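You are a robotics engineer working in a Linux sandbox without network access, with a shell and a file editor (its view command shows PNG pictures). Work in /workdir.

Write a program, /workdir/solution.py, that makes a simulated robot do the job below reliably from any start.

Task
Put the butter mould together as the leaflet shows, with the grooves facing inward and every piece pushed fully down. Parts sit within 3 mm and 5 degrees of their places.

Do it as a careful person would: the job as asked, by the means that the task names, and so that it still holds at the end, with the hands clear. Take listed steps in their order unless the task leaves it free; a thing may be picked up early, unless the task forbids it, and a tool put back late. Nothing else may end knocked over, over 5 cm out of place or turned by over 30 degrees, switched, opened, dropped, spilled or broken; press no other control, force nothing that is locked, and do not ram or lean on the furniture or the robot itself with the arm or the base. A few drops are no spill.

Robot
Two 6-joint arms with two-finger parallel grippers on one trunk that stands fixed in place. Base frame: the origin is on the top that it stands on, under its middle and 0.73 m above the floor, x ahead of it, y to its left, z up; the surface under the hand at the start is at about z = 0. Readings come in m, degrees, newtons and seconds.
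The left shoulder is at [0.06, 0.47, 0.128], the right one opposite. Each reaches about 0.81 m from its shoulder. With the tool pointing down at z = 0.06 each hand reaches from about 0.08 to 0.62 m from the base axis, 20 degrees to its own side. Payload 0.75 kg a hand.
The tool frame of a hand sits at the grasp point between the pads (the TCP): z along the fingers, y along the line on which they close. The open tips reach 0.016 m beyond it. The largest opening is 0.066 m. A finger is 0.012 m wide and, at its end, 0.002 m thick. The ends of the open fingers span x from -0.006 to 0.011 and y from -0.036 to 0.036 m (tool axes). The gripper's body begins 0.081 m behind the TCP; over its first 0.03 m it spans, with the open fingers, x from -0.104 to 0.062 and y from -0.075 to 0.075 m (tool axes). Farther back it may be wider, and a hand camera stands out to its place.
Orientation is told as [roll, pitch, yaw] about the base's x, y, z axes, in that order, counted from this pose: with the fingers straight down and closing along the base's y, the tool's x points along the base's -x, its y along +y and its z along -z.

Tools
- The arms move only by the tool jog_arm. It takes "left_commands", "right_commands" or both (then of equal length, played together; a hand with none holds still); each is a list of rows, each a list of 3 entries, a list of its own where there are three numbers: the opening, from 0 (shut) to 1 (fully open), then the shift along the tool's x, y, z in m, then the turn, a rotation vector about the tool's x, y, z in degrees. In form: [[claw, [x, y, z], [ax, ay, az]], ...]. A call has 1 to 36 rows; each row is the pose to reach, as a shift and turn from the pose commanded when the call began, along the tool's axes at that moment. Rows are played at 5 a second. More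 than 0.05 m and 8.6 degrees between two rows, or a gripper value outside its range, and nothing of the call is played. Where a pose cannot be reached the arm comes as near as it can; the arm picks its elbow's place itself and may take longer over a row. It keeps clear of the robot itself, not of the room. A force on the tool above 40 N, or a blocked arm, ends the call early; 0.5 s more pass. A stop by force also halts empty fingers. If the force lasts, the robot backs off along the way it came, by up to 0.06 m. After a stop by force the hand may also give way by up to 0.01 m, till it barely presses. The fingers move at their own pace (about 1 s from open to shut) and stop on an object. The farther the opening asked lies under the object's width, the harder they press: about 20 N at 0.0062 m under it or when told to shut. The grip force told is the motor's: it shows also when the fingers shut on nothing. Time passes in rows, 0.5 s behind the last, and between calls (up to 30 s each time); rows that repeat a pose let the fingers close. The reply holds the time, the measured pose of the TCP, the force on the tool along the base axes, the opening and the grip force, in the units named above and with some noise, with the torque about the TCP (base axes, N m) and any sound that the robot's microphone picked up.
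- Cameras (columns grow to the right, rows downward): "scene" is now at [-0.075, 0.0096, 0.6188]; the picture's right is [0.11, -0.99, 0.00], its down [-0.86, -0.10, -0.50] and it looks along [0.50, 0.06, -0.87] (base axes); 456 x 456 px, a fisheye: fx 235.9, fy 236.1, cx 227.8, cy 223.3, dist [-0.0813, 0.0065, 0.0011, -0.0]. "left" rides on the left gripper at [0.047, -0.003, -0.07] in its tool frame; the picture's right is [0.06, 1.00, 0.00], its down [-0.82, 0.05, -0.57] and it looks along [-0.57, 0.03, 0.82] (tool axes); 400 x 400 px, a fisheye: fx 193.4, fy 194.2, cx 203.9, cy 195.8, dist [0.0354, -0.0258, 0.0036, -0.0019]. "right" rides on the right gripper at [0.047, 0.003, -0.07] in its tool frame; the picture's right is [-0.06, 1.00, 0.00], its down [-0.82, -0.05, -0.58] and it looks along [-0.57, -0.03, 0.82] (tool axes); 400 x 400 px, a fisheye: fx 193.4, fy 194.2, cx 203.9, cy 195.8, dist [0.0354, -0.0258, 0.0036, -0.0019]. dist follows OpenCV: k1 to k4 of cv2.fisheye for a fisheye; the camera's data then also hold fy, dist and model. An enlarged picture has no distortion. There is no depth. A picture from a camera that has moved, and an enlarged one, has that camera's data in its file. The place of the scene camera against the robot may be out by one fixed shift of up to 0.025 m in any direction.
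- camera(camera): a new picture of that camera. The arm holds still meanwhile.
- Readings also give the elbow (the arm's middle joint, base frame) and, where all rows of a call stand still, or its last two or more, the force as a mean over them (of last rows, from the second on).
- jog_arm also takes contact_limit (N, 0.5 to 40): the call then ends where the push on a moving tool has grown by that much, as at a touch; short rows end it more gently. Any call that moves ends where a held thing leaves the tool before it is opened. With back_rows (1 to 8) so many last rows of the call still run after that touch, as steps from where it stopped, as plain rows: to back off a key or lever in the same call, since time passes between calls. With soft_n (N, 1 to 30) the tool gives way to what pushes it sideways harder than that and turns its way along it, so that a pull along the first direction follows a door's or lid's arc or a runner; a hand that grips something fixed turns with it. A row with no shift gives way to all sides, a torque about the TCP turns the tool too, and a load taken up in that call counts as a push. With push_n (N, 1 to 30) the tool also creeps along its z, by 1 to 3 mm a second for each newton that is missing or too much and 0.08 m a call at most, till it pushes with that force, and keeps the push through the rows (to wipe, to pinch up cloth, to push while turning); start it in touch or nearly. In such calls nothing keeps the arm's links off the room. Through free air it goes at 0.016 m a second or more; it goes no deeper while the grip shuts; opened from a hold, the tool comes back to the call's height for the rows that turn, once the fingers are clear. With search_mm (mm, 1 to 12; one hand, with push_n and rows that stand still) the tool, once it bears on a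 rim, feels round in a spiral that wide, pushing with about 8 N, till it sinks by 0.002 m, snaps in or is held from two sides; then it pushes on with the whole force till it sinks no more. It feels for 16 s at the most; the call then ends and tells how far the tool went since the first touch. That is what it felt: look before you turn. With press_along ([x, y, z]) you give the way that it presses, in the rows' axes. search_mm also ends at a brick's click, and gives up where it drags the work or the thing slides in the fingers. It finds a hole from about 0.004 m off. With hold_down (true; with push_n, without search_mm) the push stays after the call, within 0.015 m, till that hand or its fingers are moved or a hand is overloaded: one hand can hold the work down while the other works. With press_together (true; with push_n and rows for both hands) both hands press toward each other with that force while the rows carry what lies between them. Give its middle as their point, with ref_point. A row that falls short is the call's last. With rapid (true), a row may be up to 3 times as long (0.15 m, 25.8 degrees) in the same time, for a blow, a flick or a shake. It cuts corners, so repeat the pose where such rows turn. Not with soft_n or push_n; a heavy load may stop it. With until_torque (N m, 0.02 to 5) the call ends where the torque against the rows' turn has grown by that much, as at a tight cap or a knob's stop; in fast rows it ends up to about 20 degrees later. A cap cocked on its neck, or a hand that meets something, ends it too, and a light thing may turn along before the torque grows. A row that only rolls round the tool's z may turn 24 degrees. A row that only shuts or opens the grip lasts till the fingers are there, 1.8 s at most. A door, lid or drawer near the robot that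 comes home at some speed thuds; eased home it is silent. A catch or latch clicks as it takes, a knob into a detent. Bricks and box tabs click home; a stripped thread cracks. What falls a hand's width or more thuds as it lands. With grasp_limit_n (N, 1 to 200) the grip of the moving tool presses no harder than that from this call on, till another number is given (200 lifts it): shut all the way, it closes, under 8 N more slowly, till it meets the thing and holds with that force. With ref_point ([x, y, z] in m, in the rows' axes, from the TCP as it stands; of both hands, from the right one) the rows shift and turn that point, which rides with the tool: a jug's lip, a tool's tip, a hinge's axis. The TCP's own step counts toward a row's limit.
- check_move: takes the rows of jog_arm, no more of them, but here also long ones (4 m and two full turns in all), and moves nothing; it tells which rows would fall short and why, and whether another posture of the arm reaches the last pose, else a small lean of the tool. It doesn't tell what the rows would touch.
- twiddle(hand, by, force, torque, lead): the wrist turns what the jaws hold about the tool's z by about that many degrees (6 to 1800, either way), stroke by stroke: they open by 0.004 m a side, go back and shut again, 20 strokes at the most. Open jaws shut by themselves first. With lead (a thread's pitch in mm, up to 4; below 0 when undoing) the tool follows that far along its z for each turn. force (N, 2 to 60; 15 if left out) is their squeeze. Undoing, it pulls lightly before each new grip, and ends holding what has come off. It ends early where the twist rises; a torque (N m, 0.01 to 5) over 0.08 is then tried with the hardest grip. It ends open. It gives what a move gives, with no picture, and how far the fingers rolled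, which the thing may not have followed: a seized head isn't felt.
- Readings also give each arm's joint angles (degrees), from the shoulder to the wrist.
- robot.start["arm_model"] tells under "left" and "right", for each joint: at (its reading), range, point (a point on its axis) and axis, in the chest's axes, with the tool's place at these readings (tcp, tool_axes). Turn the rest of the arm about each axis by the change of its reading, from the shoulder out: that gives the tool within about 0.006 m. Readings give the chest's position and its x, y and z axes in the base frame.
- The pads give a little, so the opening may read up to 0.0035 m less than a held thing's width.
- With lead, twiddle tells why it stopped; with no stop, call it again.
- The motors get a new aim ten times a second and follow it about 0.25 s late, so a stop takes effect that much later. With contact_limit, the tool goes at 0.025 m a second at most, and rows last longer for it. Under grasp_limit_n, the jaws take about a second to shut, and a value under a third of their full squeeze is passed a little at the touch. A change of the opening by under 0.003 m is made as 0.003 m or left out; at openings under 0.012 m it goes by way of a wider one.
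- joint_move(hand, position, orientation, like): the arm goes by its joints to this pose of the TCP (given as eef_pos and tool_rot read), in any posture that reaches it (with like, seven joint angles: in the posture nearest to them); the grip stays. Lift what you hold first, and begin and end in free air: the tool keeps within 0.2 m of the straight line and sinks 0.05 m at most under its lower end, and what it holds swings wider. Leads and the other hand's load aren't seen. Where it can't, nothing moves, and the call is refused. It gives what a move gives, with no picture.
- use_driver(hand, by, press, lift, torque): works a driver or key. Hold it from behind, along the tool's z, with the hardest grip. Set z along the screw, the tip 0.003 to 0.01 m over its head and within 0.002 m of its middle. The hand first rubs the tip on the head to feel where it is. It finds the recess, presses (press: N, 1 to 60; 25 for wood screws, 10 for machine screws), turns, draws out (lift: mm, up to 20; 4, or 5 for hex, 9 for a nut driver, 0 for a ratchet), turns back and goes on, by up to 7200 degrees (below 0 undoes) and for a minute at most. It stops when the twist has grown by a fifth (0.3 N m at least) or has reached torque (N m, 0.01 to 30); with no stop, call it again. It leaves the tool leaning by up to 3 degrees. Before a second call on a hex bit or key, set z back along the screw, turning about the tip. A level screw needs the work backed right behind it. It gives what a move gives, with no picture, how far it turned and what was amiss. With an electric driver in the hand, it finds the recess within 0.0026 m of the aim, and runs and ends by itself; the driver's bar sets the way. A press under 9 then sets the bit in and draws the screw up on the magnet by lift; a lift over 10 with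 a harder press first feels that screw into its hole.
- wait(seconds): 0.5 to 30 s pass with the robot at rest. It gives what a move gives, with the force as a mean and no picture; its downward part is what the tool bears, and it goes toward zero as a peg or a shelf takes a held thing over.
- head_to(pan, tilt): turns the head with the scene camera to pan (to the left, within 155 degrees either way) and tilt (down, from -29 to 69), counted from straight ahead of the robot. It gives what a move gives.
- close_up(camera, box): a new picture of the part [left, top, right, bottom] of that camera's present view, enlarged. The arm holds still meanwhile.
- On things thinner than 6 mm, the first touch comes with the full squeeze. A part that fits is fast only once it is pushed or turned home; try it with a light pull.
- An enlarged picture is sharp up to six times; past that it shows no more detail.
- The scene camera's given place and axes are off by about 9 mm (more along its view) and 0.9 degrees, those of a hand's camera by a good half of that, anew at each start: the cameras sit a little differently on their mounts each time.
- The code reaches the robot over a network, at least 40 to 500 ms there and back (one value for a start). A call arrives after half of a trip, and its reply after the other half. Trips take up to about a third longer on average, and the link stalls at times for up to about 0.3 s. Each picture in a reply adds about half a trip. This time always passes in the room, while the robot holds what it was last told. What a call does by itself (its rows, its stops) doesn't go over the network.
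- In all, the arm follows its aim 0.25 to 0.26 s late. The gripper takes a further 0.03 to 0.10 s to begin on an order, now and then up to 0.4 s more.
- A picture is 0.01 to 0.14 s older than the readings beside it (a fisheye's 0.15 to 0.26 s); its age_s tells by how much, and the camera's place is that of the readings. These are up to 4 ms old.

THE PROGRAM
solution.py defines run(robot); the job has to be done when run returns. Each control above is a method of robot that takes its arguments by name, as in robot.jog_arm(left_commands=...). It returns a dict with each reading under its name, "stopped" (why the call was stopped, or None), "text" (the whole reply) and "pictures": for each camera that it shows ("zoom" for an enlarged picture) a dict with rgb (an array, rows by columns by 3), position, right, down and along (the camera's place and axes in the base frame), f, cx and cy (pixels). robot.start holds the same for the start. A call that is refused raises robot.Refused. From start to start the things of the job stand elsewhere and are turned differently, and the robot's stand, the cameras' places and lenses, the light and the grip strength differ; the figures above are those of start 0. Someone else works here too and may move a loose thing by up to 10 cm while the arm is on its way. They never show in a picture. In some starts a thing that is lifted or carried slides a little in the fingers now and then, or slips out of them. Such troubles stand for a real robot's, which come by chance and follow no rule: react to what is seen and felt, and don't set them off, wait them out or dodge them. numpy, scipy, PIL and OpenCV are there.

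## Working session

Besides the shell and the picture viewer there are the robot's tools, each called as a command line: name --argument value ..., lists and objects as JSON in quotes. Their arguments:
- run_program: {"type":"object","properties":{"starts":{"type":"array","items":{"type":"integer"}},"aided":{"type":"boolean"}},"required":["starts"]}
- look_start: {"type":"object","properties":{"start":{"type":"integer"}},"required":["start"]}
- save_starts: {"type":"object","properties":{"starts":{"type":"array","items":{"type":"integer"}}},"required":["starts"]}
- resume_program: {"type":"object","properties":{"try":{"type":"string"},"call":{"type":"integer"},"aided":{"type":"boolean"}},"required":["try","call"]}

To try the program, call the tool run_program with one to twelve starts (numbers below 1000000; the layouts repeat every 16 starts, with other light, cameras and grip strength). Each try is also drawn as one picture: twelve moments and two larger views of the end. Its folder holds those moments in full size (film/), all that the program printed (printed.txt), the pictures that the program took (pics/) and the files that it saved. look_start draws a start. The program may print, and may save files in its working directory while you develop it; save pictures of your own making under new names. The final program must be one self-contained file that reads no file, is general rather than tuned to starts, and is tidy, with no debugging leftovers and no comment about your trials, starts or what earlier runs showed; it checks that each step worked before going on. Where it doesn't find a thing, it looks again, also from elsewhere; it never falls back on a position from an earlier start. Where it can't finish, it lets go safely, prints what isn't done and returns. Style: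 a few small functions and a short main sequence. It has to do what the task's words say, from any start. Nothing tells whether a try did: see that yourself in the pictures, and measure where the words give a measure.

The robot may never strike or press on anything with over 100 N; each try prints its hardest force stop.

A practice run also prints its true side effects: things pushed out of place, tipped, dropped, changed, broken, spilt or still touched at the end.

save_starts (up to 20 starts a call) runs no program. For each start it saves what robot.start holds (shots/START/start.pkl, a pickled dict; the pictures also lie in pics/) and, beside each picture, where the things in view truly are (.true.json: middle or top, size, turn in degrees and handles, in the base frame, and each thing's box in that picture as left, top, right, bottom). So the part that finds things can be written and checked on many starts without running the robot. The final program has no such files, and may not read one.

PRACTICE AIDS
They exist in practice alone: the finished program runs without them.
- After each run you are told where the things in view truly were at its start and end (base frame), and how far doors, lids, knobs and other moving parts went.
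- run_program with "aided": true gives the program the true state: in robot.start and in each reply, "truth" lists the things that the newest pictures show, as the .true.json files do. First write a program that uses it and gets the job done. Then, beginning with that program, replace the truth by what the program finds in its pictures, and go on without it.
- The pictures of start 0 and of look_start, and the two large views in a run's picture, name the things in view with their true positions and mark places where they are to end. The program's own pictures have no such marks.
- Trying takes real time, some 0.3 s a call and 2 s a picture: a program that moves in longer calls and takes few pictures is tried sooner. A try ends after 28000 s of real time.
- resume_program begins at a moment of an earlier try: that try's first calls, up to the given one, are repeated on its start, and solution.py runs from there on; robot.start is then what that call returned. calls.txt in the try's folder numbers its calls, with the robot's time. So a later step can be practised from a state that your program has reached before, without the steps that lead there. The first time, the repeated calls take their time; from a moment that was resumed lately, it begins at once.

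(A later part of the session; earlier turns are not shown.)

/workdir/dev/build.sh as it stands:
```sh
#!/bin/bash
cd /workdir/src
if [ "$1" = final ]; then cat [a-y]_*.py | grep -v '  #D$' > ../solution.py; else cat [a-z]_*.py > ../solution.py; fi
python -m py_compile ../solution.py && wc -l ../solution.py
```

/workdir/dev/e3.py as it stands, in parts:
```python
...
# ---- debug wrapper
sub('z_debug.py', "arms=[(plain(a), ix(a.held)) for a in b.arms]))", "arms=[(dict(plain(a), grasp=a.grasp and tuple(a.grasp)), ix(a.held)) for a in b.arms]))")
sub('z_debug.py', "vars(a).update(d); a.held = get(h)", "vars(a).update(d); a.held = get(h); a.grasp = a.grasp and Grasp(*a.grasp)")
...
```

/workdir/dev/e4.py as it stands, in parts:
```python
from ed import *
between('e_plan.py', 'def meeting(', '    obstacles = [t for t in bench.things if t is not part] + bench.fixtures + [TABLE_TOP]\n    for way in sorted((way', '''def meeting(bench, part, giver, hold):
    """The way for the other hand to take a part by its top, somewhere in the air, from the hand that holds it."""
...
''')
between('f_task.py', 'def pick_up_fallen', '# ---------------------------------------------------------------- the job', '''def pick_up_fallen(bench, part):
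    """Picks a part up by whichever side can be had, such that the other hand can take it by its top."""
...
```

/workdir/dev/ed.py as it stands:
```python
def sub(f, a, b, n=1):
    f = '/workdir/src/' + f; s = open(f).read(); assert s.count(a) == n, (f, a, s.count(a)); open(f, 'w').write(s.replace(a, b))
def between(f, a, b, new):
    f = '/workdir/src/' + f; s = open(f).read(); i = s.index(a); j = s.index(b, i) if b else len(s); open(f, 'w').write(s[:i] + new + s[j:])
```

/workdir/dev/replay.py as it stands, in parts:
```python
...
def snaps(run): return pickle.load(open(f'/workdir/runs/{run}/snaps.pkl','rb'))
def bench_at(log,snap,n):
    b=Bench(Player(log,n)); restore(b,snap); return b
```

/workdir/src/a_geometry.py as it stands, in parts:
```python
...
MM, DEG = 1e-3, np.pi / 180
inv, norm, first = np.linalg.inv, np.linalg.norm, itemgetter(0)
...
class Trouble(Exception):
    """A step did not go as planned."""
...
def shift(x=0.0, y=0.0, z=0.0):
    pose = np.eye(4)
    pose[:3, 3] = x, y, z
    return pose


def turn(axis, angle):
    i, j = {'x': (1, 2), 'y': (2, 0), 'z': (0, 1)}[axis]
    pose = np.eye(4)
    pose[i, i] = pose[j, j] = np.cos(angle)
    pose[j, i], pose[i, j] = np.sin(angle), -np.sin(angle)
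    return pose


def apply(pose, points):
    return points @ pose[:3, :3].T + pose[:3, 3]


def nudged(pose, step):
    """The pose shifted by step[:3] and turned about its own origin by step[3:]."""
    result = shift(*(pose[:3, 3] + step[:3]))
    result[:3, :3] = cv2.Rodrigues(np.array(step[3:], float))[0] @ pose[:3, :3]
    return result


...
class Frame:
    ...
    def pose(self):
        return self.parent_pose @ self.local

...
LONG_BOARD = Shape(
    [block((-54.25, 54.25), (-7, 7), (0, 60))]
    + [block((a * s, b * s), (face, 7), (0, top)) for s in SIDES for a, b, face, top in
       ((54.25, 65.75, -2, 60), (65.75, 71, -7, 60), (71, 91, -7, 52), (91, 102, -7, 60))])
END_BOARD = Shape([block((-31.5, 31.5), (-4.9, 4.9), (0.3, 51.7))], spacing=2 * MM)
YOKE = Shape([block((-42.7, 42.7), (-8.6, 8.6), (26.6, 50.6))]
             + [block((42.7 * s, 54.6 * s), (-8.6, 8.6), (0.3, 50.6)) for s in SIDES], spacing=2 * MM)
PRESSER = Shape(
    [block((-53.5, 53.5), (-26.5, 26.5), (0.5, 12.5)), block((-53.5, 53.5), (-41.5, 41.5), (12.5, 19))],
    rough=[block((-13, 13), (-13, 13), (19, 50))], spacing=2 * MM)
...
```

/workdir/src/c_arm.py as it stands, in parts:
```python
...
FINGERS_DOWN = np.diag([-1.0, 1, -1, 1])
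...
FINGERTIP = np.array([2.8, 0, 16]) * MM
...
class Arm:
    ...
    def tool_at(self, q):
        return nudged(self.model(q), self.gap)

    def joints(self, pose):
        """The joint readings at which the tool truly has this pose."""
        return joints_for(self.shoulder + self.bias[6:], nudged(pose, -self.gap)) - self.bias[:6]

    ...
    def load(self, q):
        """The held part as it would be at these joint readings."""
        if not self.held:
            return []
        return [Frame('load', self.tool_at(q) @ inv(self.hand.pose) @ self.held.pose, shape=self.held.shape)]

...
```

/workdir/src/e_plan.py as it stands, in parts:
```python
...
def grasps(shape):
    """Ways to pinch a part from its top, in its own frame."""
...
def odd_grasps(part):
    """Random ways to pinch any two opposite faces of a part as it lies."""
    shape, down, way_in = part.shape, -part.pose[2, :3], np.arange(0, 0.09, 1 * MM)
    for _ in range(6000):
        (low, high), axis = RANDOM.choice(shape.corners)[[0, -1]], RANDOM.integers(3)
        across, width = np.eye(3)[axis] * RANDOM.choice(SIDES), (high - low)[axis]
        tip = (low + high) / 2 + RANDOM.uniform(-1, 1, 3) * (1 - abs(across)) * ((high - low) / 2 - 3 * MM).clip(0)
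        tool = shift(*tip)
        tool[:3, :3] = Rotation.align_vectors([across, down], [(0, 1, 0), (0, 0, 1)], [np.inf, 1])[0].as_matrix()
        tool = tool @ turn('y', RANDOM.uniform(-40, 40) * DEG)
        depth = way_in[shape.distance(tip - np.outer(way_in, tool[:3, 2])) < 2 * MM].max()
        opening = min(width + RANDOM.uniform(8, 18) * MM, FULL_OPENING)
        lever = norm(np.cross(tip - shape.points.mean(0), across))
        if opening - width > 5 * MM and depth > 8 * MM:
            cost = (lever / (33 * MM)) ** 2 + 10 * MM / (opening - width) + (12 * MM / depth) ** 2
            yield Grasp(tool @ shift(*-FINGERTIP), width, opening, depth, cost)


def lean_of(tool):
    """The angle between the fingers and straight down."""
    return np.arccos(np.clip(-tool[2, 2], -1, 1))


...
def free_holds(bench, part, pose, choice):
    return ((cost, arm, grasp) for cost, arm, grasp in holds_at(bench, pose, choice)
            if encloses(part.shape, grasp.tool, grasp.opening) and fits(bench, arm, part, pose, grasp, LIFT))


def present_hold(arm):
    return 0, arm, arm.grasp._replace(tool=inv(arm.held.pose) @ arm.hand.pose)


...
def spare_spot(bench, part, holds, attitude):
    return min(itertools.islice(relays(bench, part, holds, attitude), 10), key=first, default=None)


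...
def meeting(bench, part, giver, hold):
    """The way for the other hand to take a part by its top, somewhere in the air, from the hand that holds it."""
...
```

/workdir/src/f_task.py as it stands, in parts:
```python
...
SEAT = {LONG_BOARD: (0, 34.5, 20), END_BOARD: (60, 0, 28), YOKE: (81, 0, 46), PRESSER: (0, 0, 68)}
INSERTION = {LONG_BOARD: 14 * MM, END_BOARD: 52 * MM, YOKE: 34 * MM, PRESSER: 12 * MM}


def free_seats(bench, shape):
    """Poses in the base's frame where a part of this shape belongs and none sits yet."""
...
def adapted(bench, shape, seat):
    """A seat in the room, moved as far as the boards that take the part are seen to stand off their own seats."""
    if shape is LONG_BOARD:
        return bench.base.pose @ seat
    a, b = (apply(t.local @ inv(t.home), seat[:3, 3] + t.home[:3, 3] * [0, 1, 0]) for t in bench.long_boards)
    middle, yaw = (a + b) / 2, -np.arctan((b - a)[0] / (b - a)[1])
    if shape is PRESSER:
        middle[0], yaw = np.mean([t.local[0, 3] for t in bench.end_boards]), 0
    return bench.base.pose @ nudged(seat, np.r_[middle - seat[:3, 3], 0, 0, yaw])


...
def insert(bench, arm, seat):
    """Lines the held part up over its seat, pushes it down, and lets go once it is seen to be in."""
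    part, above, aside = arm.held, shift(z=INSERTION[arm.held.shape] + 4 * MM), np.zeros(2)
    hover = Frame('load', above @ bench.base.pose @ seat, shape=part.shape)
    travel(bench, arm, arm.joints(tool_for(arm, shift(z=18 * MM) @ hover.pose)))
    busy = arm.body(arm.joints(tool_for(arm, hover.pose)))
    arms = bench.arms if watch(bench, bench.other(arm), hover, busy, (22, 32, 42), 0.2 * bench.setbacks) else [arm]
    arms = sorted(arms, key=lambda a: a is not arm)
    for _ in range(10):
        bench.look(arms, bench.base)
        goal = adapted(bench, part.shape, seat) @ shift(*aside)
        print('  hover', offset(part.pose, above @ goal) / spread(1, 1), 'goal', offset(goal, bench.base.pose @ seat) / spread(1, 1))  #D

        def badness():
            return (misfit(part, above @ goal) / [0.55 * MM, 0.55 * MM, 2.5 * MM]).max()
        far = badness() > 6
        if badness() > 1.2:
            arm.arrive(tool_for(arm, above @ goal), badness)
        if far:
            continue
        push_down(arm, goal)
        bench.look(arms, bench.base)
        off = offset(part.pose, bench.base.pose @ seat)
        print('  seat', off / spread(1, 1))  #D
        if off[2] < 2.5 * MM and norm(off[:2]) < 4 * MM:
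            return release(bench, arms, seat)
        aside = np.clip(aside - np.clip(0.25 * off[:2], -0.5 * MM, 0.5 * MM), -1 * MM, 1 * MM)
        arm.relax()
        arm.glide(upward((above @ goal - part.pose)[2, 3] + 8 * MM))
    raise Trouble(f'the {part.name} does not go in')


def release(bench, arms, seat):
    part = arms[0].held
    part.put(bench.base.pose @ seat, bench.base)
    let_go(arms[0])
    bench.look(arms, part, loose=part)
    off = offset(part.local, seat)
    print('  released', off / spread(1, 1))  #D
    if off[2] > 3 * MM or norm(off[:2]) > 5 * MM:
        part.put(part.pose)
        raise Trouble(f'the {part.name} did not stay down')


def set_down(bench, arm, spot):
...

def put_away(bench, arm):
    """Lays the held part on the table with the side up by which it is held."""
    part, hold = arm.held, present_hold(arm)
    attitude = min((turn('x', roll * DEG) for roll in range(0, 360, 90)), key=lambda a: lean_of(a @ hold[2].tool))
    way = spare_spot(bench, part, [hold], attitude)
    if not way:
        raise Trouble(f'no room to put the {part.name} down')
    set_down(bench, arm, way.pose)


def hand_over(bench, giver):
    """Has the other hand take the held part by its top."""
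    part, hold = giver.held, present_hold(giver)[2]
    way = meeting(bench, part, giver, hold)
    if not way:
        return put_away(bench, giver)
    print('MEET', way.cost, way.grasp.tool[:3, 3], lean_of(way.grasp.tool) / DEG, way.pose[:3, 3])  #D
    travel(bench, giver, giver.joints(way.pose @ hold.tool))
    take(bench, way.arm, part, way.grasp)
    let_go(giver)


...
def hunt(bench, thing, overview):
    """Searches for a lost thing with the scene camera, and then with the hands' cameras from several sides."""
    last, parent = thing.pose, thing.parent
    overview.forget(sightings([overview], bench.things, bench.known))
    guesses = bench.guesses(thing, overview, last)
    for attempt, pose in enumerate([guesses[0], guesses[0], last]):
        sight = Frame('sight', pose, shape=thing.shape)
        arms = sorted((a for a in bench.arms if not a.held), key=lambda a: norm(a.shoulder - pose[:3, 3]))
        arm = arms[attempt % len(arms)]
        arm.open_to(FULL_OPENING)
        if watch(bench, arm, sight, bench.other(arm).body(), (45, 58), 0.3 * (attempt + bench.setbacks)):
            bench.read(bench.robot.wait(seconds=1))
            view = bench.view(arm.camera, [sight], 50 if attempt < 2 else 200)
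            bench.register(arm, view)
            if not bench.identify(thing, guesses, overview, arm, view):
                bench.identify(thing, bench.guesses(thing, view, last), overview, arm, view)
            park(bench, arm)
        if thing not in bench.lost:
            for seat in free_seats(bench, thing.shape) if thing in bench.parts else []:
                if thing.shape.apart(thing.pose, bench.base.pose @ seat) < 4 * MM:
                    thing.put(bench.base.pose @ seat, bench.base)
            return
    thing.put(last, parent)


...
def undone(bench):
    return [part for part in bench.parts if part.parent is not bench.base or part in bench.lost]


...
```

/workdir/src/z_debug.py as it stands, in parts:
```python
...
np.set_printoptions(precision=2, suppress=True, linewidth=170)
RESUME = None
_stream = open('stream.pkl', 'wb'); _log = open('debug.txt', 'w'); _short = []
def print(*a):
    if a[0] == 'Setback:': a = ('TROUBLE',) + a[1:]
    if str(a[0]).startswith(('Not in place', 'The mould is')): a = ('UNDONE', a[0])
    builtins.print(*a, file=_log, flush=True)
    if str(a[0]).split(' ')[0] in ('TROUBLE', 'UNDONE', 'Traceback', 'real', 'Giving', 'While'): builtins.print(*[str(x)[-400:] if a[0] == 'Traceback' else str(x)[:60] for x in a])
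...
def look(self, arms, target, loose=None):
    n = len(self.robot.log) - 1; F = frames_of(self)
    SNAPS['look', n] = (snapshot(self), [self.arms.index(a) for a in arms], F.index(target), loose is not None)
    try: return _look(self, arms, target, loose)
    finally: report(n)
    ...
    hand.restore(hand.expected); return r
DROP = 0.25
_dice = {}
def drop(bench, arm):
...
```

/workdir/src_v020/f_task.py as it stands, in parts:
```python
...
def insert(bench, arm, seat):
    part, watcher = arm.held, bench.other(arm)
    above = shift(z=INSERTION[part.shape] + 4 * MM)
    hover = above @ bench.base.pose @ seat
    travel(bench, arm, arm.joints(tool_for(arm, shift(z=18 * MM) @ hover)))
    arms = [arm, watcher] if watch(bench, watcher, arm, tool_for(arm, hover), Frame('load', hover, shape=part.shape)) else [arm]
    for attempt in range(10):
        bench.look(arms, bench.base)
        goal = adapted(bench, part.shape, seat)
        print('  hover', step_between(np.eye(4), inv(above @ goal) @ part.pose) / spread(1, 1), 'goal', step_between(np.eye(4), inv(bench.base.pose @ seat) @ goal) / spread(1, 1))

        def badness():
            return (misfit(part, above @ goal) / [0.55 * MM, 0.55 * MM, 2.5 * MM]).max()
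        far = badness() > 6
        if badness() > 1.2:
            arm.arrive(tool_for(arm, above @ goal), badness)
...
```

run_program --starts '[24,25,26,27,28,29,30,31]'

```text
start 24: the program ran to its end; ended at 701 s after 650 calls; force stops 0; side effects: none; picture: runs/042_start24/film.png
truly, at the start (base frame, m): mould base middle [0.297, -0.034, 0.017], turned -86.0 degrees; long mould board middle [0.241, 0.301, 0.036], turned -104.0 degrees; end board middle [0.284, 0.228, 0.032], turned -104.0 degrees; mould yoke middle [0.187, -0.272, 0.026], turned 74.0 degrees; long mould board middle [0.183, 0.316, 0.036], turned -104.0 degrees; end board middle [0.314, 0.344, 0.032], turned -104.0 degrees; mould yoke middle [0.453, -0.059, 0.026], turned -39.0 degrees; butter presser middle [0.433, -0.242, 0.025], turned 171.0 degrees; draining rack middle [0.241, 0.301, 0.008], turned -104.0 degrees; leaflet middle [0.635, 0.047, 0.133], turned -91.0 degrees
truly, at the end (base frame, m): mould base middle [0.297, -0.034, 0.017], turned -86.0 degrees; long mould board middle [0.331, -0.032, 0.05], turned -86.0 degrees; end board middle [0.3, -0.094, 0.054], turned -177.0 degrees; mould yoke middle [0.292, 0.046, 0.071], turned 94.0 degrees; long mould board middle [0.262, -0.036, 0.05], turned 93.0 degrees; end board middle [0.292, 0.026, 0.054], turned 4.0 degrees; mould yoke middle [0.302, -0.115, 0.071], turned -86.0 degrees; butter presser middle [0.297, -0.035, 0.093], turned 93.0 degrees; draining rack middle [0.242, 0.301, 0.008], turned -105.0 degrees
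TROUBLE DROPPED on purpose at [318. 353.  89.]
TROUBLE DROPPED on purpose at [ 384. -300.  176.]
UNDONE The mould is put together.
real 926 s, cpu 144 s, calls 651 MB 370

start 25: the program ran to its end; ended at 834 s after 708 calls; force stops 0; side effects: none; picture: runs/042_start25/film.png
truly, at the start (base frame, m): mould base middle [0.348, 0.119, 0.017], turned 93.0 degrees; long mould board middle [0.292, 0.414, 0.036], turned -110.0 degrees; end board middle [0.327, 0.337, 0.032], turned -110.0 degrees; mould yoke middle [0.186, -0.062, 0.026], turned -107.0 degrees; long mould board middle [0.235, 0.435, 0.036], turned -110.0 degrees; end board middle [0.369, 0.45, 0.032], turned -110.0 degrees; mould yoke middle [0.26, -0.187, 0.026], turned -159.0 degrees; butter presser middle [0.417, -0.172, 0.025], turned 35.0 degrees; draining rack middle [0.292, 0.414, 0.008], turned -110.0 degrees
truly, at the end (base frame, m): mould base middle [0.348, 0.119, 0.017], turned 93.0 degrees; long mould board middle [0.382, 0.121, 0.05], turned -87.0 degrees; end board middle [0.351, 0.059, 0.054], turned 3.0 degrees; mould yoke middle [0.343, 0.2, 0.071], turned -87.0 degrees; long mould board middle [0.313, 0.117, 0.05], turned 93.0 degrees; end board middle [0.345, 0.179, 0.054], turned -177.0 degrees; mould yoke middle [0.352, 0.039, 0.071], turned 93.0 degrees; butter presser middle [0.348, 0.12, 0.093], turned 93.0 degrees; draining rack middle [0.292, 0.414, 0.008], turned -110.0 degrees
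TROUBLE DROPPED on purpose at [312. 271. 165.]
TROUBLE DROPPED on purpose at [332.  80. 233.]
UNDONE The mould is put together.
real 1096 s, cpu 167 s, calls 709 MB 344

start 26: the program ran to its end; ended at 670 s after 609 calls; force stops 0; side effects: none; picture: runs/042_start26/film.png
truly, at the start (base frame, m): mould base middle [0.236, 0.034, 0.017], turned 37.0 degrees; long mould board middle [0.406, 0.369, 0.036], turned -88.0 degrees; end board middle [0.469, 0.311, 0.032], turned -88.0 degrees; mould yoke middle [0.246, -0.196, 0.026], turned -83.0 degrees; long mould board middle [0.346, 0.366, 0.036], turned -88.0 degrees; end board middle [0.464, 0.431, 0.032], turned -88.0 degrees; mould yoke middle [0.444, 0.035, 0.026], turned 155.0 degrees; butter presser middle [0.535, -0.281, 0.025], turned -92.0 degrees; draining rack middle [0.406, 0.369, 0.008], turned -88.0 degrees; leaflet middle [0.625, 0.042, 0.133], turned -91.0 degrees
truly, at the end (base frame, m): mould base middle [0.236, 0.034, 0.017], turned 37.0 degrees; long mould board middle [0.257, 0.007, 0.05], turned -143.0 degrees; end board middle [0.188, -0.002, 0.054], turned 128.0 degrees; mould yoke middle [0.171, -0.014, 0.071], turned 38.0 degrees; long mould board middle [0.215, 0.062, 0.05], turned 37.0 degrees; end board middle [0.283, 0.071, 0.054], turned 127.0 degrees; mould yoke middle [0.3, 0.084, 0.071], turned -142.0 degrees; butter presser middle [0.236, 0.035, 0.093], turned 38.0 degrees; draining rack middle [0.405, 0.369, 0.008], turned -87.0 degrees
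TROUBLE DROPPED on purpose at [408. 195. 236.]
UNDONE The mould is put together.
real 894 s, cpu 134 s, calls 610 MB 314

start 27: the program ran to its end; ended at 763 s after 585 calls; force stops 0; side effects: none; picture: runs/042_start27/film.png
truly, at the start (base frame, m): mould base middle [0.253, 0.053, 0.017], turned -16.0 degrees; long mould board middle [0.318, 0.38, 0.036], turned -60.0 degrees; end board middle [0.4, 0.358, 0.032], turned -60.0 degrees; mould yoke middle [0.13, -0.118, 0.026], turned -48.0 degrees; long mould board middle [0.266, 0.35, 0.036], turned -60.0 degrees; end board middle [0.34, 0.462, 0.032], turned -60.0 degrees; mould yoke middle [0.369, -0.144, 0.026], turned -153.0 degrees; butter presser middle [0.351, -0.281, 0.025], turned -11.0 degrees; draining rack middle [0.318, 0.38, 0.008], turned -60.0 degrees; leaflet middle [0.618, 0.142, 0.133], turned -97.0 degrees
truly, at the end (base frame, m): mould base middle [0.253, 0.052, 0.017], turned -16.0 degrees; long mould board middle [0.243, 0.019, 0.05], turned 164.0 degrees; end board middle [0.31, 0.036, 0.054], turned -106.0 degrees; mould yoke middle [0.175, 0.074, 0.071], turned -15.0 degrees; long mould board middle [0.261, 0.085, 0.05], turned -16.0 degrees; end board middle [0.194, 0.069, 0.054], turned -106.0 degrees; mould yoke middle [0.331, 0.03, 0.071], turned 165.0 degrees; butter presser middle [0.25, 0.052, 0.093], turned 165.0 degrees; draining rack middle [0.318, 0.38, 0.008], turned -60.0 degrees
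TROUBLE DROPPED on purpose at [244. -36. 192.]
UNDONE The mould is put together.
real 951 s, cpu 144 s, calls 586 MB 307

start 28: the program ran to its end; ended at 915 s after 724 calls; force stops 0; side effects: none; picture: runs/042_start28/film.png
truly, at the start (base frame, m): mould base middle [0.216, 0.031, 0.017], turned -14.0 degrees; long mould board middle [0.309, 0.344, 0.036], turned -76.0 degrees; end board middle [0.381, 0.3, 0.032], turned -76.0 degrees; mould yoke middle [0.234, -0.121, 0.026], turned 88.0 degrees; long mould board middle [0.25, 0.329, 0.036], turned -76.0 degrees; end board middle [0.352, 0.416, 0.032], turned -76.0 degrees; mould yoke middle [0.194, -0.279, 0.026], turned -12.0 degrees; butter presser middle [0.515, -0.224, 0.025], turned -64.0 degrees; draining rack middle [0.309, 0.344, 0.008], turned -76.0 degrees; leaflet middle [0.552, 0.127, 0.133], turned -89.0 degrees
truly, at the end (base frame, m): mould base middle [0.216, 0.031, 0.017], turned -14.0 degrees; long mould board middle [0.207, -0.002, 0.05], turned 166.0 degrees; end board middle [0.274, 0.017, 0.054], turned -105.0 degrees; mould yoke middle [0.294, 0.012, 0.071], turned 166.0 degrees; long mould board middle [0.224, 0.065, 0.05], turned -14.0 degrees; end board middle [0.158, 0.046, 0.054], turned -105.0 degrees; mould yoke middle [0.137, 0.051, 0.071], turned -15.0 degrees; butter presser middle [0.217, 0.031, 0.093], turned -14.0 degrees; draining rack middle [0.308, 0.344, 0.008], turned -76.0 degrees
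TROUBLE DROPPED on purpose at [ 224. -142.  105.]
TROUBLE right arm stopped: stopped in row 5 (right hand): the held t
TROUBLE right arm stopped: stopped (right hand): the held thing left
TROUBLE right arm stopped: stopped (right hand): the held thing left
UNDONE The mould is put together.
real 1601 s, cpu 566 s, calls 725 MB 355

start 29: the program ran to its end; ended at 3052 s after 2018 calls; force stops 0; side effects: none; picture: runs/042_start29/film.png
truly, at the start (base frame, m): mould base middle [0.3, 0.026, 0.017], turned 3.0 degrees; long mould board middle [0.255, 0.308, 0.036], turned -112.0 degrees; end board middle [0.289, 0.23, 0.032], turned -112.0 degrees; mould yoke middle [0.149, -0.174, 0.026], turned -52.0 degrees; long mould board middle [0.2, 0.331, 0.036], turned -112.0 degrees; end board middle [0.333, 0.342, 0.032], turned -112.0 degrees; mould yoke middle [0.305, -0.199, 0.026], turned -30.0 degrees; butter presser middle [0.4, -0.344, 0.025], turned 173.0 degrees; leaflet middle [0.595, 0.005, 0.133], turned -92.0 degrees; draining rack middle [0.255, 0.308, 0.008], turned -112.0 degrees
truly, at the end (base frame, m): mould base middle [0.3, 0.026, 0.017], turned 3.0 degrees; long mould board middle [0.301, -0.008, 0.05], turned -177.0 degrees; end board middle [0.36, 0.03, 0.054], turned -87.0 degrees; mould yoke middle [0.22, 0.023, 0.071], turned 3.0 degrees; long mould board middle [0.299, 0.061, 0.05], turned 3.0 degrees; end board middle [0.24, 0.024, 0.054], turned 93.0 degrees; mould yoke middle [0.38, 0.031, 0.071], turned -178.0 degrees; butter presser middle [0.301, 0.027, 0.093], turned -177.0 degrees; draining rack middle [0.256, 0.308, 0.008], turned -112.0 degrees
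TROUBLE DROPPED on purpose at [317. 262. 176.]
TROUBLE DROPPED on purpose at [259. 227.  86.]
TROUBLE DROPPED on purpose at [ 322. -108.  178.]
TROUBLE left arm stopped: stopped (left hand): the held thing left t
TROUBLE left arm stopped: stopped in row 5 (left hand): the held thi
TROUBLE left arm stopped: stopped (left hand): the held thing left t
TROUBLE right arm stopped: stopped (right hand): the held thing left
TROUBLE right arm stopped: stopped (right hand): the held thing left
UNDONE The mould is put together.
real 3074 s, cpu 498 s, calls 2019 MB 342

start 30: the program ran to its end; ended at 1271 s after 1013 calls; force stops 0; side effects: none; picture: runs/042_start30/film.png
truly, at the start (base frame, m): mould base middle [0.302, -0.046, 0.017], turned -103.0 degrees; long mould board middle [0.352, 0.243, 0.036], turned -89.0 degrees; end board middle [0.413, 0.184, 0.032], turned -89.0 degrees; mould yoke middle [0.135, -0.131, 0.026], turned -134.0 degrees; long mould board middle [0.292, 0.242, 0.036], turned -89.0 degrees; end board middle [0.41, 0.304, 0.032], turned -89.0 degrees; mould yoke middle [0.174, -0.355, 0.026], turned 30.0 degrees; butter presser middle [0.488, -0.346, 0.025], turned 4.0 degrees; draining rack middle [0.352, 0.243, 0.008], turned -89.0 degrees; leaflet middle [0.606, -0.047, 0.133], turned -87.0 degrees
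truly, at the end (base frame, m): mould base middle [0.302, -0.046, 0.017], turned -103.0 degrees; long mould board middle [0.336, -0.054, 0.05], turned -103.0 degrees; end board middle [0.289, -0.105, 0.054], turned -13.0 degrees; mould yoke middle [0.284, -0.125, 0.071], turned 77.0 degrees; long mould board middle [0.268, -0.038, 0.05], turned 77.0 degrees; end board middle [0.315, 0.013, 0.054], turned -13.0 degrees; mould yoke middle [0.32, 0.033, 0.071], turned -103.0 degrees; butter presser middle [0.303, -0.045, 0.093], turned 77.0 degrees; draining rack middle [0.351, 0.243, 0.008], turned -89.0 degrees
TROUBLE left arm stopped: stopped in row 5 (left hand): the held thi
TROUBLE DROPPED on purpose at [403. 240.  89.]
TROUBLE left arm stopped: stopped in row 5 (left hand): the held thi
TROUBLE DROPPED on purpose at [157.  -5.  73.]
TROUBLE DROPPED on purpose at [ 239. -208.  180.]
TROUBLE DROPPED on purpose at [  60. -153.  139.]
TROUBLE the presser is not where it was expected
TROUBLE right arm stopped: stopped (right hand): the held thing left
TROUBLE DROPPED on purpose at [ 418. -108.  218.]
UNDONE The mould is put together.
real 1606 s, cpu 328 s, calls 1014 MB 345

start 31: the program ran to its end; ended at 1002 s after 710 calls; force stops 0; side effects: none; picture: runs/042_start31/film.png
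truly, at the start (base frame, m): mould base middle [0.339, -0.058, 0.017], turned -30.0 degrees; long mould board middle [0.24, 0.287, 0.036], turned -72.0 degrees; end board middle [0.315, 0.249, 0.032], turned -72.0 degrees; mould yoke middle [0.368, -0.305, 0.026], turned 2.0 degrees; long mould board middle [0.183, 0.268, 0.036], turned -72.0 degrees; end board middle [0.278, 0.363, 0.032], turned -72.0 degrees; mould yoke middle [0.253, -0.414, 0.026], turned -147.0 degrees; butter presser middle [0.55, -0.3, 0.025], turned -19.0 degrees; draining rack middle [0.24, 0.287, 0.008], turned -72.0 degrees; leaflet middle [0.643, 0.028, 0.133], turned -84.0 degrees
truly, at the end (base frame, m): mould base middle [0.34, -0.058, 0.017], turned -30.0 degrees; long mould board middle [0.322, -0.088, 0.05], turned 150.0 degrees; end board middle [0.391, -0.088, 0.054], turned -120.0 degrees; mould yoke middle [0.41, -0.099, 0.071], turned 150.0 degrees; long mould board middle [0.356, -0.028, 0.05], turned -30.0 degrees; end board middle [0.286, -0.029, 0.054], turned -120.0 degrees; mould yoke middle [0.269, -0.019, 0.071], turned 150.0 degrees; butter presser middle [0.339, -0.058, 0.093], turned -30.0 degrees; draining rack middle [0.239, 0.287, 0.008], turned -72.0 degrees
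TROUBLE DROPPED on purpose at [296. 197.  92.]
TROUBLE DROPPED on purpose at [ 361. -100.  203.]
TROUBLE cannot find the yoke
UNDONE The mould is put together.
real 1622 s, cpu 557 s, calls 711 MB 341
```

```bash
cd /workdir/dev && python sum.py 042 27 | cut -c1-600; grep -A40 "PLAN presser" ../runs/042_start27/debug.txt | cut -c1-220 | tail -32; python sum.py 042 29 | cut -c1-700; python sum.py 042 31 | cut -c1-900;  python sum.py 042 28 | cut -c1-500
```

```text
042_start27 |Ll0 ppLhhsR |Ll0 ppLhhsR |El0 ppLhhsR |El0 ppLhhsR |Yr10 ppLhhs(-0.9 1.1 7.9) hsR |Yr10 pp L7/0.9 hhsR(1.3 2.9 -1.8) |Pr10 ppL !DROP [244. -36. 192.]! 
   HUNT@502 {517 True [265 8 87] [ -3 9 146] bottom 78.1 scene p 307/0.78 | left p 289/0.85 merit 0.47} |Pl0 ppLhhsR(2.4 0.4 0.8) UNDONE The mould is put together.
stock 502
    survey 506: scene l 171/0.97 b 554/0.55 r 952/0.80 y 262/0.84 e 46/0.43 l 231/0.43 l 282/0.71 lost ['end board', 'yoke', 'presser'] []
HUNT 512 presser
    guesses scene 30 s [269.0, 9.0, 82.0, -5.0, 7.0, 147.0] [269.0, 9.0, 82.0, 6.0, -9.0, -34.0]
IDENT 517 True [265.   8.  87.] [ -3.   9. 146.] bottom 78.1 scene p 307/0.78 | left p 289/0.85 merit 0.47
PLAN presser left 0.3 tilt 0 [0.25 0.05 0.07]
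    look 523: scene p 181/0.92 | left p 161/0.99  moved 
  pick [  0.5    1.09 -28.99   0.61   0.47   0.31]
   arrive 0 [ 2.74  0.6   1.33 -0.42  0.01 -0.22] 1.45
   arrive 1 [ 0.58  0.59  0.21  0.19 -0.11  0.09] 0.58
    look 530: scene p 150/0.92 | left p 148/0.97  moved 
  pick [ 0.14 -0.4   0.96  0.26 -0.03  0.09]
  closed 0.0286 33.3 [-1.88 -0.24  0.75  0.43 -0.25  0.18]
  lifted 0.9603174603174603 [ 1.75  0.21 -1.03 -0.43  0.25 -0.17]
    look 543: scene b 414/0.83 y 41/0.71 y 262/0.90 e 77/0.57 l 116/0.85 l 81/0.96 p 204/0.74 | left b 23/0.91 y 116/0.70 y 34/1.00 e 70/0.83 l 25/0.80 l 26/0.81 p 126/0.98 | right b 336/0.88 y 196/0.78 y 264/0.84 e 59/0
  hover [ 1.75 -0.25 20.01 -0.77 -0.91  0.72] goal [ 0.48 -0.25  0.   -0.    0.    0.  ]
   arrive 0 [-0.82 -0.24  1.72 -0.79 -0.12  0.53] 2.75
   arrive 1 [-0.11 -0.13  2.98 -0.16 -0.01 -0.06] 1.24
   arrive 2 [-0.    0.06  0.99 -0.08 -0.13 -0.17] 0.46
    look 553: scene b 407/0.84 y 261/0.90 e 45/0.93 l 106/0.96 l 74/0.95 p 165/0.78 | left b 87/1.00 y 105/0.79 y 64/1.00 e 76/0.71 l 29/0.90 l 27/0.81 p 127/0.96 | right b 338/0.80 y 221/0.72 y 264/0.87 e 20/0.80 e 73/0
  hover [ 0.39  1.   -0.21 -0.05  0.29 -0.16] goal [ 0.77 -0.26  0.   -0.   -0.    0.  ]
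   arrive 0 [ 0.11 -0.03 -1.02  0.09 -0.22  0.34] 0.83
  down [0.74 0.82 3.65 0.08 0.   0.4 ] -0.3
  down [0.8  0.84 0.24 0.27 0.12 0.38] 10.3
    look 561: scene b 395/0.82 y 262/0.90 e 43/0.33 l 66/0.95 l 62/0.94 p 126/0.66 | left b 87/0.97 y 75/0.83 y 92/0.96 e 84/0.82 e 28/0.89 l 38/0.76 l 31/0.90 p 125/0.85 | right b 339/0.89 y 233/0.73 y 264/0.86 e 37/0.3
  seat [ 1.93  0.2   0.62 -0.28 -0.45  0.28]
    look 568: scene b 412/0.97 p 183/0.67 y 39/0.72 y 262/0.85 e 44/0.89 l 105/0.92 l 67/0.94 | left b 94/1.00 p 155/0.97 y 119/0.70 y 120/0.87 e 74/0.84 e 37/0.14 l 50/0.74 l 50/0.78 | right b 341/0.84 p 253/0.91 y 220/
  released [ 2.37  0.4   0.77  0.05 -0.09  0.18]
stock 572
    survey 579: scene l 171/0.98 b 456/0.83 r 952/0.80 p 276/0.55 y 261/0.67 y 262/0.82 e 42/0.90 e 46/0.61 l 128/0.76 l 94/0.87 lost [] []
UNDONE The mould is put together.
real 951 s, cpu 144 s, calls 586 MB 307
042_start29 |Ll0 ppLhhsR |Ll0 ppLhhsR |El0 ppL !DROP [317. 262. 176.]! 
   HUNT@201 {216 True [427 277 5] [-90 -0 -66] bottom -0.0 scene e 191/0.91 | left e 189/0.82 merit 1.10} 
   HUNT@201 {225 True [293 235 10] [-40 -0 68] bottom 7.4 scene e 171/0.95 | left e 170/0.78 merit 0.78} |El22(fallen 51) ppL MEET pp L4/1.0 |Er23 hhsR |El10 pp L5/1.0 !DROP [259. 227.  86.]! 
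   HUNT@357 {372 True [287 236 7] [ -22 0 -112] bottom 5.2 scene e 170/0.81 | left e 157/0.79 merit 0.64} |El10 ppp L7/1.0 hhsR |Yr10 ppLhhsR |Yr20 pp L4/0.9 !DROP [ 322. -108.  178.]! 
   HUNT@540 {554 True [469 8 51] [180 0 99] bottom -0.0 scene y 328/0.87 | left y 320/0.86 merit 1.02} |Yl13(fallen 12) ppL L5/1.0 |Yl0(fallen 12) ppLL |Yl7(fallen 12) ppLL |Yl2(fallen 12) ppLL |Yl4(fallen 12) ppLL |Yl6(fallen 12) ppL L4/0.9 |Yl1(fallen 12) pp L4/0.9 L5/1.0 |Yl4(fallen 12) ppLL |Yl3(fallen 12) ppLL |Yl6(fallen 12) pp L5/1.0 L7/0.9 |Yl0(fallen 12) ppLL |Yl6(fallen 12) ppLL |Yl3(fallen 12) ppLL |Yl5(fallen 12) ppL L8/1.0 |Yl7(fallen 12) ppLL |Yl11(fallen 12) pp L6/0.9 L |Yl4(fallen 12) ppLL |Yl5(fallen 12) pp L6/0.9 L11/0.9 |Yl4(fallen 12) ppLL |Yl3(fallen 12) ppLL |Yl0(fallen 12) pp L4/0.9 L7/1.0 |Yl2(fallen 12) ppL L4/1.0 |Yl0(fallen 12) ppLL |Yl4(fallen 12) ppLL |Yl4(fallen
   HUNT@1555 {1573 True [131 40 51] [-180 0 87] bottom -0.0 scene y 276/0.95 | left y 324/0.78 merit 0.97} |Yl1(fallen 12) pp !left arm stopped: stopped in row 5 (left hand): the ! 
   HUNT@1591 {1609 True [131 39 51] [-180 0 -90] bottom -0.0 scene y 304/0.94 | left y 321/0.82 merit 1.06} |Yl1(fallen 12) ppLL |Yl5(fallen 12) pp L18/0.9 !left arm stopped: stopped (left hand): the held thin! 
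   HUNT@1673 {1689 True [121 276 15] [ 99 1 -37] bottom -2.1 scene y 276/0.87 | left y 244/0.80 merit 0.77} |Yl13(fallen 12) ppp L5/0.9 MEET ppL |Yr1(relay) L7/1.0 !right arm stopped: stopped (right hand): the held th! 
   HUNT@1755 {1771 True [ 144 -302 9] [90 -0 -2] bottom -0.0 scene y 333/0.91 | right y 332/0.81 merit 1.08} |Yr13(fallen 12) pp L22/0.7 MEET !right arm stopped: stopped (right hand): the held th! 
   HUNT@1794 {1810 True [ 144 -292 9] [ -90 0 -177] bottom -0.0 scene y 333/0.90 | right y 321/0.85 merit 1.11} |Yr4(fallen 12) pp L4/0.9 MEET pp L5/1.0 |Yl6(relay) L8/0.9 |Yl10 ppLhsR |Pr10 ppLhhsR UNDONE The mould is put together.
042_start31 |Ll10 pp L5/0.9 hhsR |Ll20 ppLhhsR |El10 ppLhhsR |El0(relay) ppL !DROP [296. 197.  92.]! 
   HUNT@266 {282 True [297 197 5] [-0 0 84] bottom 4.8 scene e 190/0.88 | left e 141/0.87 merit 0.72} |El0(relay) ppLL |Er0 ppLhhsR |Yr0 ppLhhsR |Yr0 ppLhhs(-2.0 -0.3 3.6) hsR |Pr0 pp L4/1.0 !DROP [ 361. -100.  203.]! 
   HUNT@576 {592 False [ 335 -121 89] [-149 -68 -163] bottom 25.4 scene p 347/0.50 | right p 130/0.26 merit -0.11} {592 False [247 251 21] [ -3 6 -164] bottom 13.6 scene p 313/0.53 | right p 250/0.41 merit -0.02} {599 False [ 305 -125 83] [ -2 -78 -131] bottom 30.5 scene p 422/0.48 | left p 324/0.48 merit 0.00} {599 False [ 572 -124 45] [-15 50 -33] bottom 0.0 scene p 230/0.38 | left p 390/0.67 merit 0.12} {607 False [268 -66 118] [ 84 10 -124] bottom 69.3 scene p 271/0.65 | right p 194/0.15 merit -0.04} {607 False [ 616 -136 54] [172 41 -26] bottom 0.8 scene p 102/0.48 | right p 209/0.70 merit 0.13} 
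   HUNT@576 {614 False [ 314 -135 133] [ 132 -65 -174] bottom 67.0 scene y 127/0.69 merit 0.08} {614 False [567 77 7] [13 7 67] bottom -0.6 scene y 201/0.66 | right y 193/0.61 merit 0.23} {620 False [ 432 -163 47] [-90 49 -45] bottom 0.3 scene y 289/0.71 | left y 121/0.31 merit 0.23} {620 False [408 -95 43] [-0 0 60] bottom 43.3 scene y 230/0.39 | left y 245/0.58 merit 0.05} {627 False [ 307 -107 80] [ -55 -68 -166] bottom 26.8 scene y 301/0.70 | right y 214/0.39 merit 0.18} {627 False [407 -95 44] [ 1 -0 -120] bottom 44.1 scene y 230/0.40 | right y 249/0.73 merit 0.16} !cannot find the yoke! 
   HUNT@629 {641 True [361 -95 89] [ 2 -10 -44] bottom 79.1 scene p 312/0.79 | right p 304/1.00 merit 0.61} |Pr10 ppLhhsR UNDONE The mould is put together.
042_start28 |Ll0 ppLhhsR |Ll0 ppLhhsR |El0 ppLhhsR |El0 ppLhhsR |Yr10 ppLhhs(-1.7 1.3 7.7) hsR |Yr10 ppL !DROP [ 224. -142.  105.]! 
   HUNT@421 {436 False [ 200 -118 9] [90 0 22] bottom -0.0 scene y 333/0.92 | right y 307/0.64 merit 0.81} {436 False [207 -86 62] [-131 3 -10] bottom 19.8 scene y 327/0.28 | right y 299/0.74 merit 0.03} {444 True [ 200 -118 9] [ -90 0 -158] bottom -0.0 scene y 333/0.92 | left y 332/0.93 merit 1.26} |Yr10(fallen 12) pp !right arm stopped: stopped in row 5 (right hand): th! 
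   HUNT@462 {477 False [ 198 -119 9] [90 -0 22] bottom -0.0 scene y 333/0.93 | right y 285/0.67 merit 0.86} {477 False [ 198 -119 9] [ -90 0 -158] bottom -0.0 scene y 333/0.93 | right y 285/0.67 merit 0.86} {484 True [ 198 -119 9] [ -90 0 -158] bottom -0.0 scene y 333/0.93 | left y 330/0.95 merit 1.31} |Yr9(fallen 12) ppL MEET ppL |Yl3 hsR |Pr10 pp L23/0.9 !right arm stopped: stopped (right hand): the held th! 
   HUNT@601 {616 True [ 511 -224 -1] [ 0 0 114] bottom -0.0 scene p 314/0.87 | right p 295/0.96 merit 0.79} |Pr10 ppL !right arm stopped: stopped (right hand): the held th! 
   HUNT@639 {654 True [362 -31 18] [ 5 -18 149] bottom -0.6 scene p 196/0.93 | right p 236/0.99 merit 0.58} |Pr10 ppLhhsR UNDONE The mould is put together.
```

```bash
cd /workdir/dev && python - <<'E'
from ed import *
sub('f_task.py',"""    middle, yaw = (a + b) / 2, -np.arctan((b - a)[0] / (b - a)[1])
    if shape is PRESSER:
        middle[0], yaw = np.mean([t.local[0, 3] for t in bench.end_boards]), 0
    return bench.base.pose @ nudged(seat, np.r_[middle - seat[:3, 3], 0, 0, yaw])
""","""    aside, yaw = (a + b) / 2 - seat[:3, 3], -np.arctan((b - a)[0] / (b - a)[1])
    if shape is PRESSER:
        aside, yaw = np.mean([(t.local - t.home)[:3, 3] for t in bench.end_boards], 0) / 2, 0
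    return bench.base.pose @ nudged(seat, np.r_[aside, 0, 0, yaw])
""")
sub('f_task.py',"""PRESSER: 12 * MM}
""","""PRESSER: 12 * MM}
# How far aside a part may seem to be once it is down. Slots centre all but the presser, which has play.
LEEWAY = {LONG_BOARD: 4 * MM, END_BOARD: 4 * MM, YOKE: 4 * MM, PRESSER: 1.4 * MM}
""")
sub('f_task.py',"""    for _ in range(10):
        bench.look(arms, bench.base)""","""    for attempt in range(10):
        bench.look(arms, bench.base)""")
sub('f_task.py',"norm(off[:2]) < 4 * MM:\n            return release","norm(off[:2]) < LEEWAY[part.shape] + 0.1 * MM * attempt:\n            return release")
sub('f_task.py',"norm(off[:2]) > 5 * MM:","norm(off[:2]) > LEEWAY[part.shape] + 1 * MM:")
sub('f_task.py',"did not stay down","did not stay in its seat")
sub('f_task.py',"bench.base.pose @ seat) < 4 * MM:","bench.base.pose @ seat) < LEEWAY[thing.shape]:")
between('f_task.py','def put_away(','def hand_over(','''def put_away(bench, arm):
    """Stands the held part on the table or, if the grasp does not allow that, lays it on its side or its top."""
    for roll in (0, 90, 270, 180):
        if way := spare_spot(bench, arm.held, [present_hold(arm)], turn('x', roll * DEG)):
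            return set_down(bench, arm, way.pose)
    raise Trouble(f'no room to put the {arm.held.name} down')


''')
sub('e_plan.py','''    """Random ways to pinch any two opposite faces of a part as it lies."""
    shape, down, way_in = part.shape, -part.pose[2, :3], np.arange(0, 0.09, 1 * MM)
''','''    """Random ways to pinch two opposite faces of a part as it lies. Those that face a hand at its top cost more."""
    shape, down, way_in = part.shape, -part.pose[2, :3], np.arange(0, 0.09, 1 * MM)
    takers = np.array([grasp.tool[:3, 2] for grasp in grasps(shape) if lean_of(grasp.tool) < 35 * DEG])
''')
sub('e_plan.py',"""            cost = (lever / (33 * MM)) ** 2 + 10 * MM / (opening - width) + (12 * MM / depth) ** 2
""","""            cost = (lever / (33 * MM)) ** 2 + 10 * MM / (opening - width) + (12 * MM / depth) ** 2
            cost += 8 * max(0, (takers @ -tool[:3, 2]).min() - 0.5)
""")
E
cat > z7.py <<'E'
from replay import *
import re
run='042_start29'; S=snaps(run); log=[pickle.load(open(f'/workdir/runs/{run}/log.pkl','rb'))[0]]
ks=sorted(k[1] for k in S if k[0]=='stock' and 560<k[1]<1500); print(ks[:3])
for k in ks[:24:3]:
    b=bench_at(log,S['stock',k],0); part=undone(b)[0]
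    for a in b.arms:
        a.q=a.joints(shift(0.3, np.sign(a.shoulder[1]) * 0.5, 0.24) @ FINGERS_DOWN); a.hand.local=a.tool_at(a.q)
    t=time.time(); choice=list(odd_grasps(part))
    holds = list(itertools.islice(free_holds(b, part, part.pose, choice), 50))
    M=[meeting(b,part,*h[1:]) for h in holds]
    i=min(range(len(holds)),key=lambda i:holds[i][0]+(M[i] or [20])[0]); h=holds[i]
    print(k,part.pose[:3,3],'holds',len(holds),'cheapest %.1f'%holds[0][0],'meet',sum(m is not None for m in M),'best %.1f + %.1f'%(h[0],(M[i] or [20])[0]),h[1].name,h[2].width,round(lean_of(part.pose@h[2].tool)/DEG),apply(h[2].tool,FINGERTIP),'%.0fs'%(time.time()-t))
E
OMP_NUM_THREADS=1 python z7.py
```

```text
[589, 625, 662]
589 [0.119 0.147 0.051] holds 50 cheapest 2.1 meet 48 best 2.9 + 10.5 right 0.0172 29 [0.031 0.    0.044] 4s
705 [0.118 0.171 0.051] holds 50 cheapest 1.7 meet 48 best 1.8 + 9.5 left 0.0172 38 [0.018 0.    0.033] 3s
821 [0.118 0.184 0.051] holds 50 cheapest 1.6 meet 50 best 1.9 + 9.4 left 0.0172 39 [0.019 0.    0.038] 3s
937 [0.137 0.191 0.051] holds 50 cheapest 1.7 meet 47 best 1.9 + 9.3 left 0.0172 39 [0.017 0.    0.037] 4s
1058 [0.102 0.101 0.051] holds 50 cheapest 2.7 meet 45 best 3.0 + 10.6 right 0.0172 29 [0.036 0.    0.042] 4s
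1180 [0.164 0.184 0.051] holds 50 cheapest 1.7 meet 50 best 1.8 + 9.5 left 0.0172 37 [0.017 0.    0.034] 4s
1296 [0.409 0.282 0.051] holds 50 cheapest 1.7 meet 49 best 2.1 + 9.3 left 0.0172 39 [0.024 0.    0.034] 4s
1411 [0.128 0.073 0.051] holds 50 cheapest 2.5 meet 46 best 2.7 + 10.5 left 0.0172 30 [-0.024  0.     0.031] 4s
```

```bash
cd /workdir/dev && python - <<'E'
from ed import *
sub('z_debug.py','DROP = 0.25\n','DROP = 0\n'); sub('z_debug.py','RESUME = None',"RESUME = ('042_start29', 589, 8)")
E
./build.sh; sed -n 587,593p ../runs/042_start29/calls.txt | cut -c1-150
```

```text
1822 ../solution.py
587 913.6 s joint_move
588 914.9 s jog_arm
589 916.6 s jog_arm
590 918.5 s wait
591 920.7 s joint_move
592 922.7 s joint_move
593 923.1 s close_up
```

resume_program --try "042_start29" --call 589

```text
start 29: the program ran to its end; ended at 1244 s after 221 calls; force stops 0; side effects: none; picture: runs/043_start29/film.png
truly, at the start (base frame, m): mould base middle [0.3, 0.026, 0.017], turned 3.0 degrees; long mould board middle [0.255, 0.308, 0.036], turned -112.0 degrees; end board middle [0.289, 0.23, 0.032], turned -112.0 degrees; mould yoke middle [0.149, -0.174, 0.026], turned -52.0 degrees; long mould board middle [0.2, 0.331, 0.036], turned -112.0 degrees; end board middle [0.333, 0.342, 0.032], turned -112.0 degrees; mould yoke middle [0.305, -0.199, 0.026], turned -30.0 degrees; butter presser middle [0.4, -0.344, 0.025], turned 173.0 degrees; leaflet middle [0.595, 0.005, 0.133], turned -92.0 degrees; draining rack middle [0.255, 0.308, 0.008], turned -112.0 degrees
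truly, at the end (base frame, m): mould base middle [0.3, 0.026, 0.017], turned 3.0 degrees; long mould board middle [0.302, -0.008, 0.05], turned -177.0 degrees; end board middle [0.36, 0.031, 0.054], turned -87.0 degrees; mould yoke middle [0.22, 0.023, 0.071], turned 3.0 degrees; long mould board middle [0.299, 0.062, 0.05], turned 3.0 degrees; end board middle [0.24, 0.024, 0.054], turned 93.0 degrees; mould yoke middle [0.381, 0.032, 0.071], turned -177.0 degrees; butter presser middle [0.301, 0.028, 0.093], turned -177.0 degrees; draining rack middle [0.256, 0.308, 0.008], turned -112.0 degrees
TROUBLE right arm stopped: stopped (right hand): the held thing left
UNDONE []
real 299 s, cpu 58 s, calls 811 MB 465
```

```bash
cd /workdir/dev && python sum.py 043 | cut -c1-600; grep -v "arrive\|    look\|  pick" ../runs/043_start29/debug.txt | cut -c1-200 | tail -32
```

```text
043_start29 |Yl32(fallen 17) ppL MEET ppL |Yr30 hsR |Pr10 pp L37/1.0 !right arm stopped: stopped (right hand): the held th! 
   HUNT@721 {736 True [ 399 -341 -1] [ 0 -0 170] bottom -0.0 scene p 315/0.81 | right p 294/0.92 merit 0.70} |Pr10 ppLhhsR UNDONE []
  down [-0.23 -0.15 28.45 -0.04 -0.17  0.05] -0.2
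  down [-0.67  0.64 17.   -0.06 -0.14  0.12] -0.1
  down [-0.8  -0.58  6.49 -0.25 -0.22  0.08] 1.2
  down [ 0.06 -0.43 -0.08 -0.17 -0.5  -0.09] 3.7
  down [ 1.73 -0.96 -0.18 -0.24 -0.9  -0.44] 8.0
  seat [ 1.28 -1.88 -1.39 -0.98  0.25 -1.34]
  released [ 0.76 -1.36 -1.62 -0.15 -0.21 -0.77]
stock 690
    survey 697: scene l 142/0.96 b 446/0.84 r 950/0.80 p 314/0.71 y 228/0.78 y 228/0.90 e 76/0.88 e 42/0.86 l 234/0.82 l 233/0.91 lost [] []
PLAN presser right 0.55 tilt 10 [0.3  0.03 0.07]
  closed 0.0286 32.9 [ 0.53 -0.52 -0.18  0.15 -0.45  0.18]
  lifted 0.9523809523809523 [-8.23 -1.17 36.95  1.    0.47  2.37]
  [stopped] 721 stopped (right hand): the held thing left the tool; the commanded pose is now the measured one
TROUBLE right arm stopped: stopped (right hand): the held thing left the tool; the commanded pose is now the measured one
stock 721
    survey 725: scene l 142/0.97 b 446/0.86 r 950/0.80 y 228/0.80 y 228/0.96 e 76/0.88 e 42/0.86 l 234/0.85 l 233/0.91 lost ['presser'] []
HUNT 731 presser
    guesses scene 13 s [395.0, -338.0, 4.0, -1.0, 1.0, -11.0] [398.0, -341.0, -1.0, 0.0, 0.0, -10.0]
IDENT 736 True [ 399. -341.   -1.] [  0.  -0. 170.] bottom -0.0 scene p 315/0.81 | right p 294/0.92 merit 0.70
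PLAN presser right 0.55 tilt 10 [0.3  0.03 0.07]
  closed 0.0286 32.8 [ 0.94 -0.53 -1.03 -0.02  0.08  0.31]
  lifted 1.0 [-0.93 -0.42  1.3   0.37 -0.11 -0.3 ]
  hover [-3.9  -1.24 19.82 -0.33  0.19 -0.83] goal [ 0.39 -0.14 -0.   -0.    0.   -0.  ]
  hover [-0.74  0.01 -1.96  0.23  0.78  0.2 ] goal [ 0.37 -0.19 -0.    0.    0.    0.  ]
  down [ 0.23  0.24  5.07  0.04 -0.2  -0.09] 1.6
  down [ 0.24 -1.66  0.3  -0.66 -0.   -0.14] 10.5
  seat [ 0.67 -1.26  0.32  0.89 -0.1  -0.17]
  released [ 0.22 -1.12  0.29  0.84 -0.07 -0.28]
stock 796
    survey 804: scene l 142/0.97 b 345/0.83 r 950/0.80 p 220/0.48 y 225/0.71 y 228/0.89 e 40/0.95 e 42/0.21 l 109/0.93 l 108/0.75 lost [] []
UNDONE []
real 299 s, cpu 58 s, calls 811 MB 465
```

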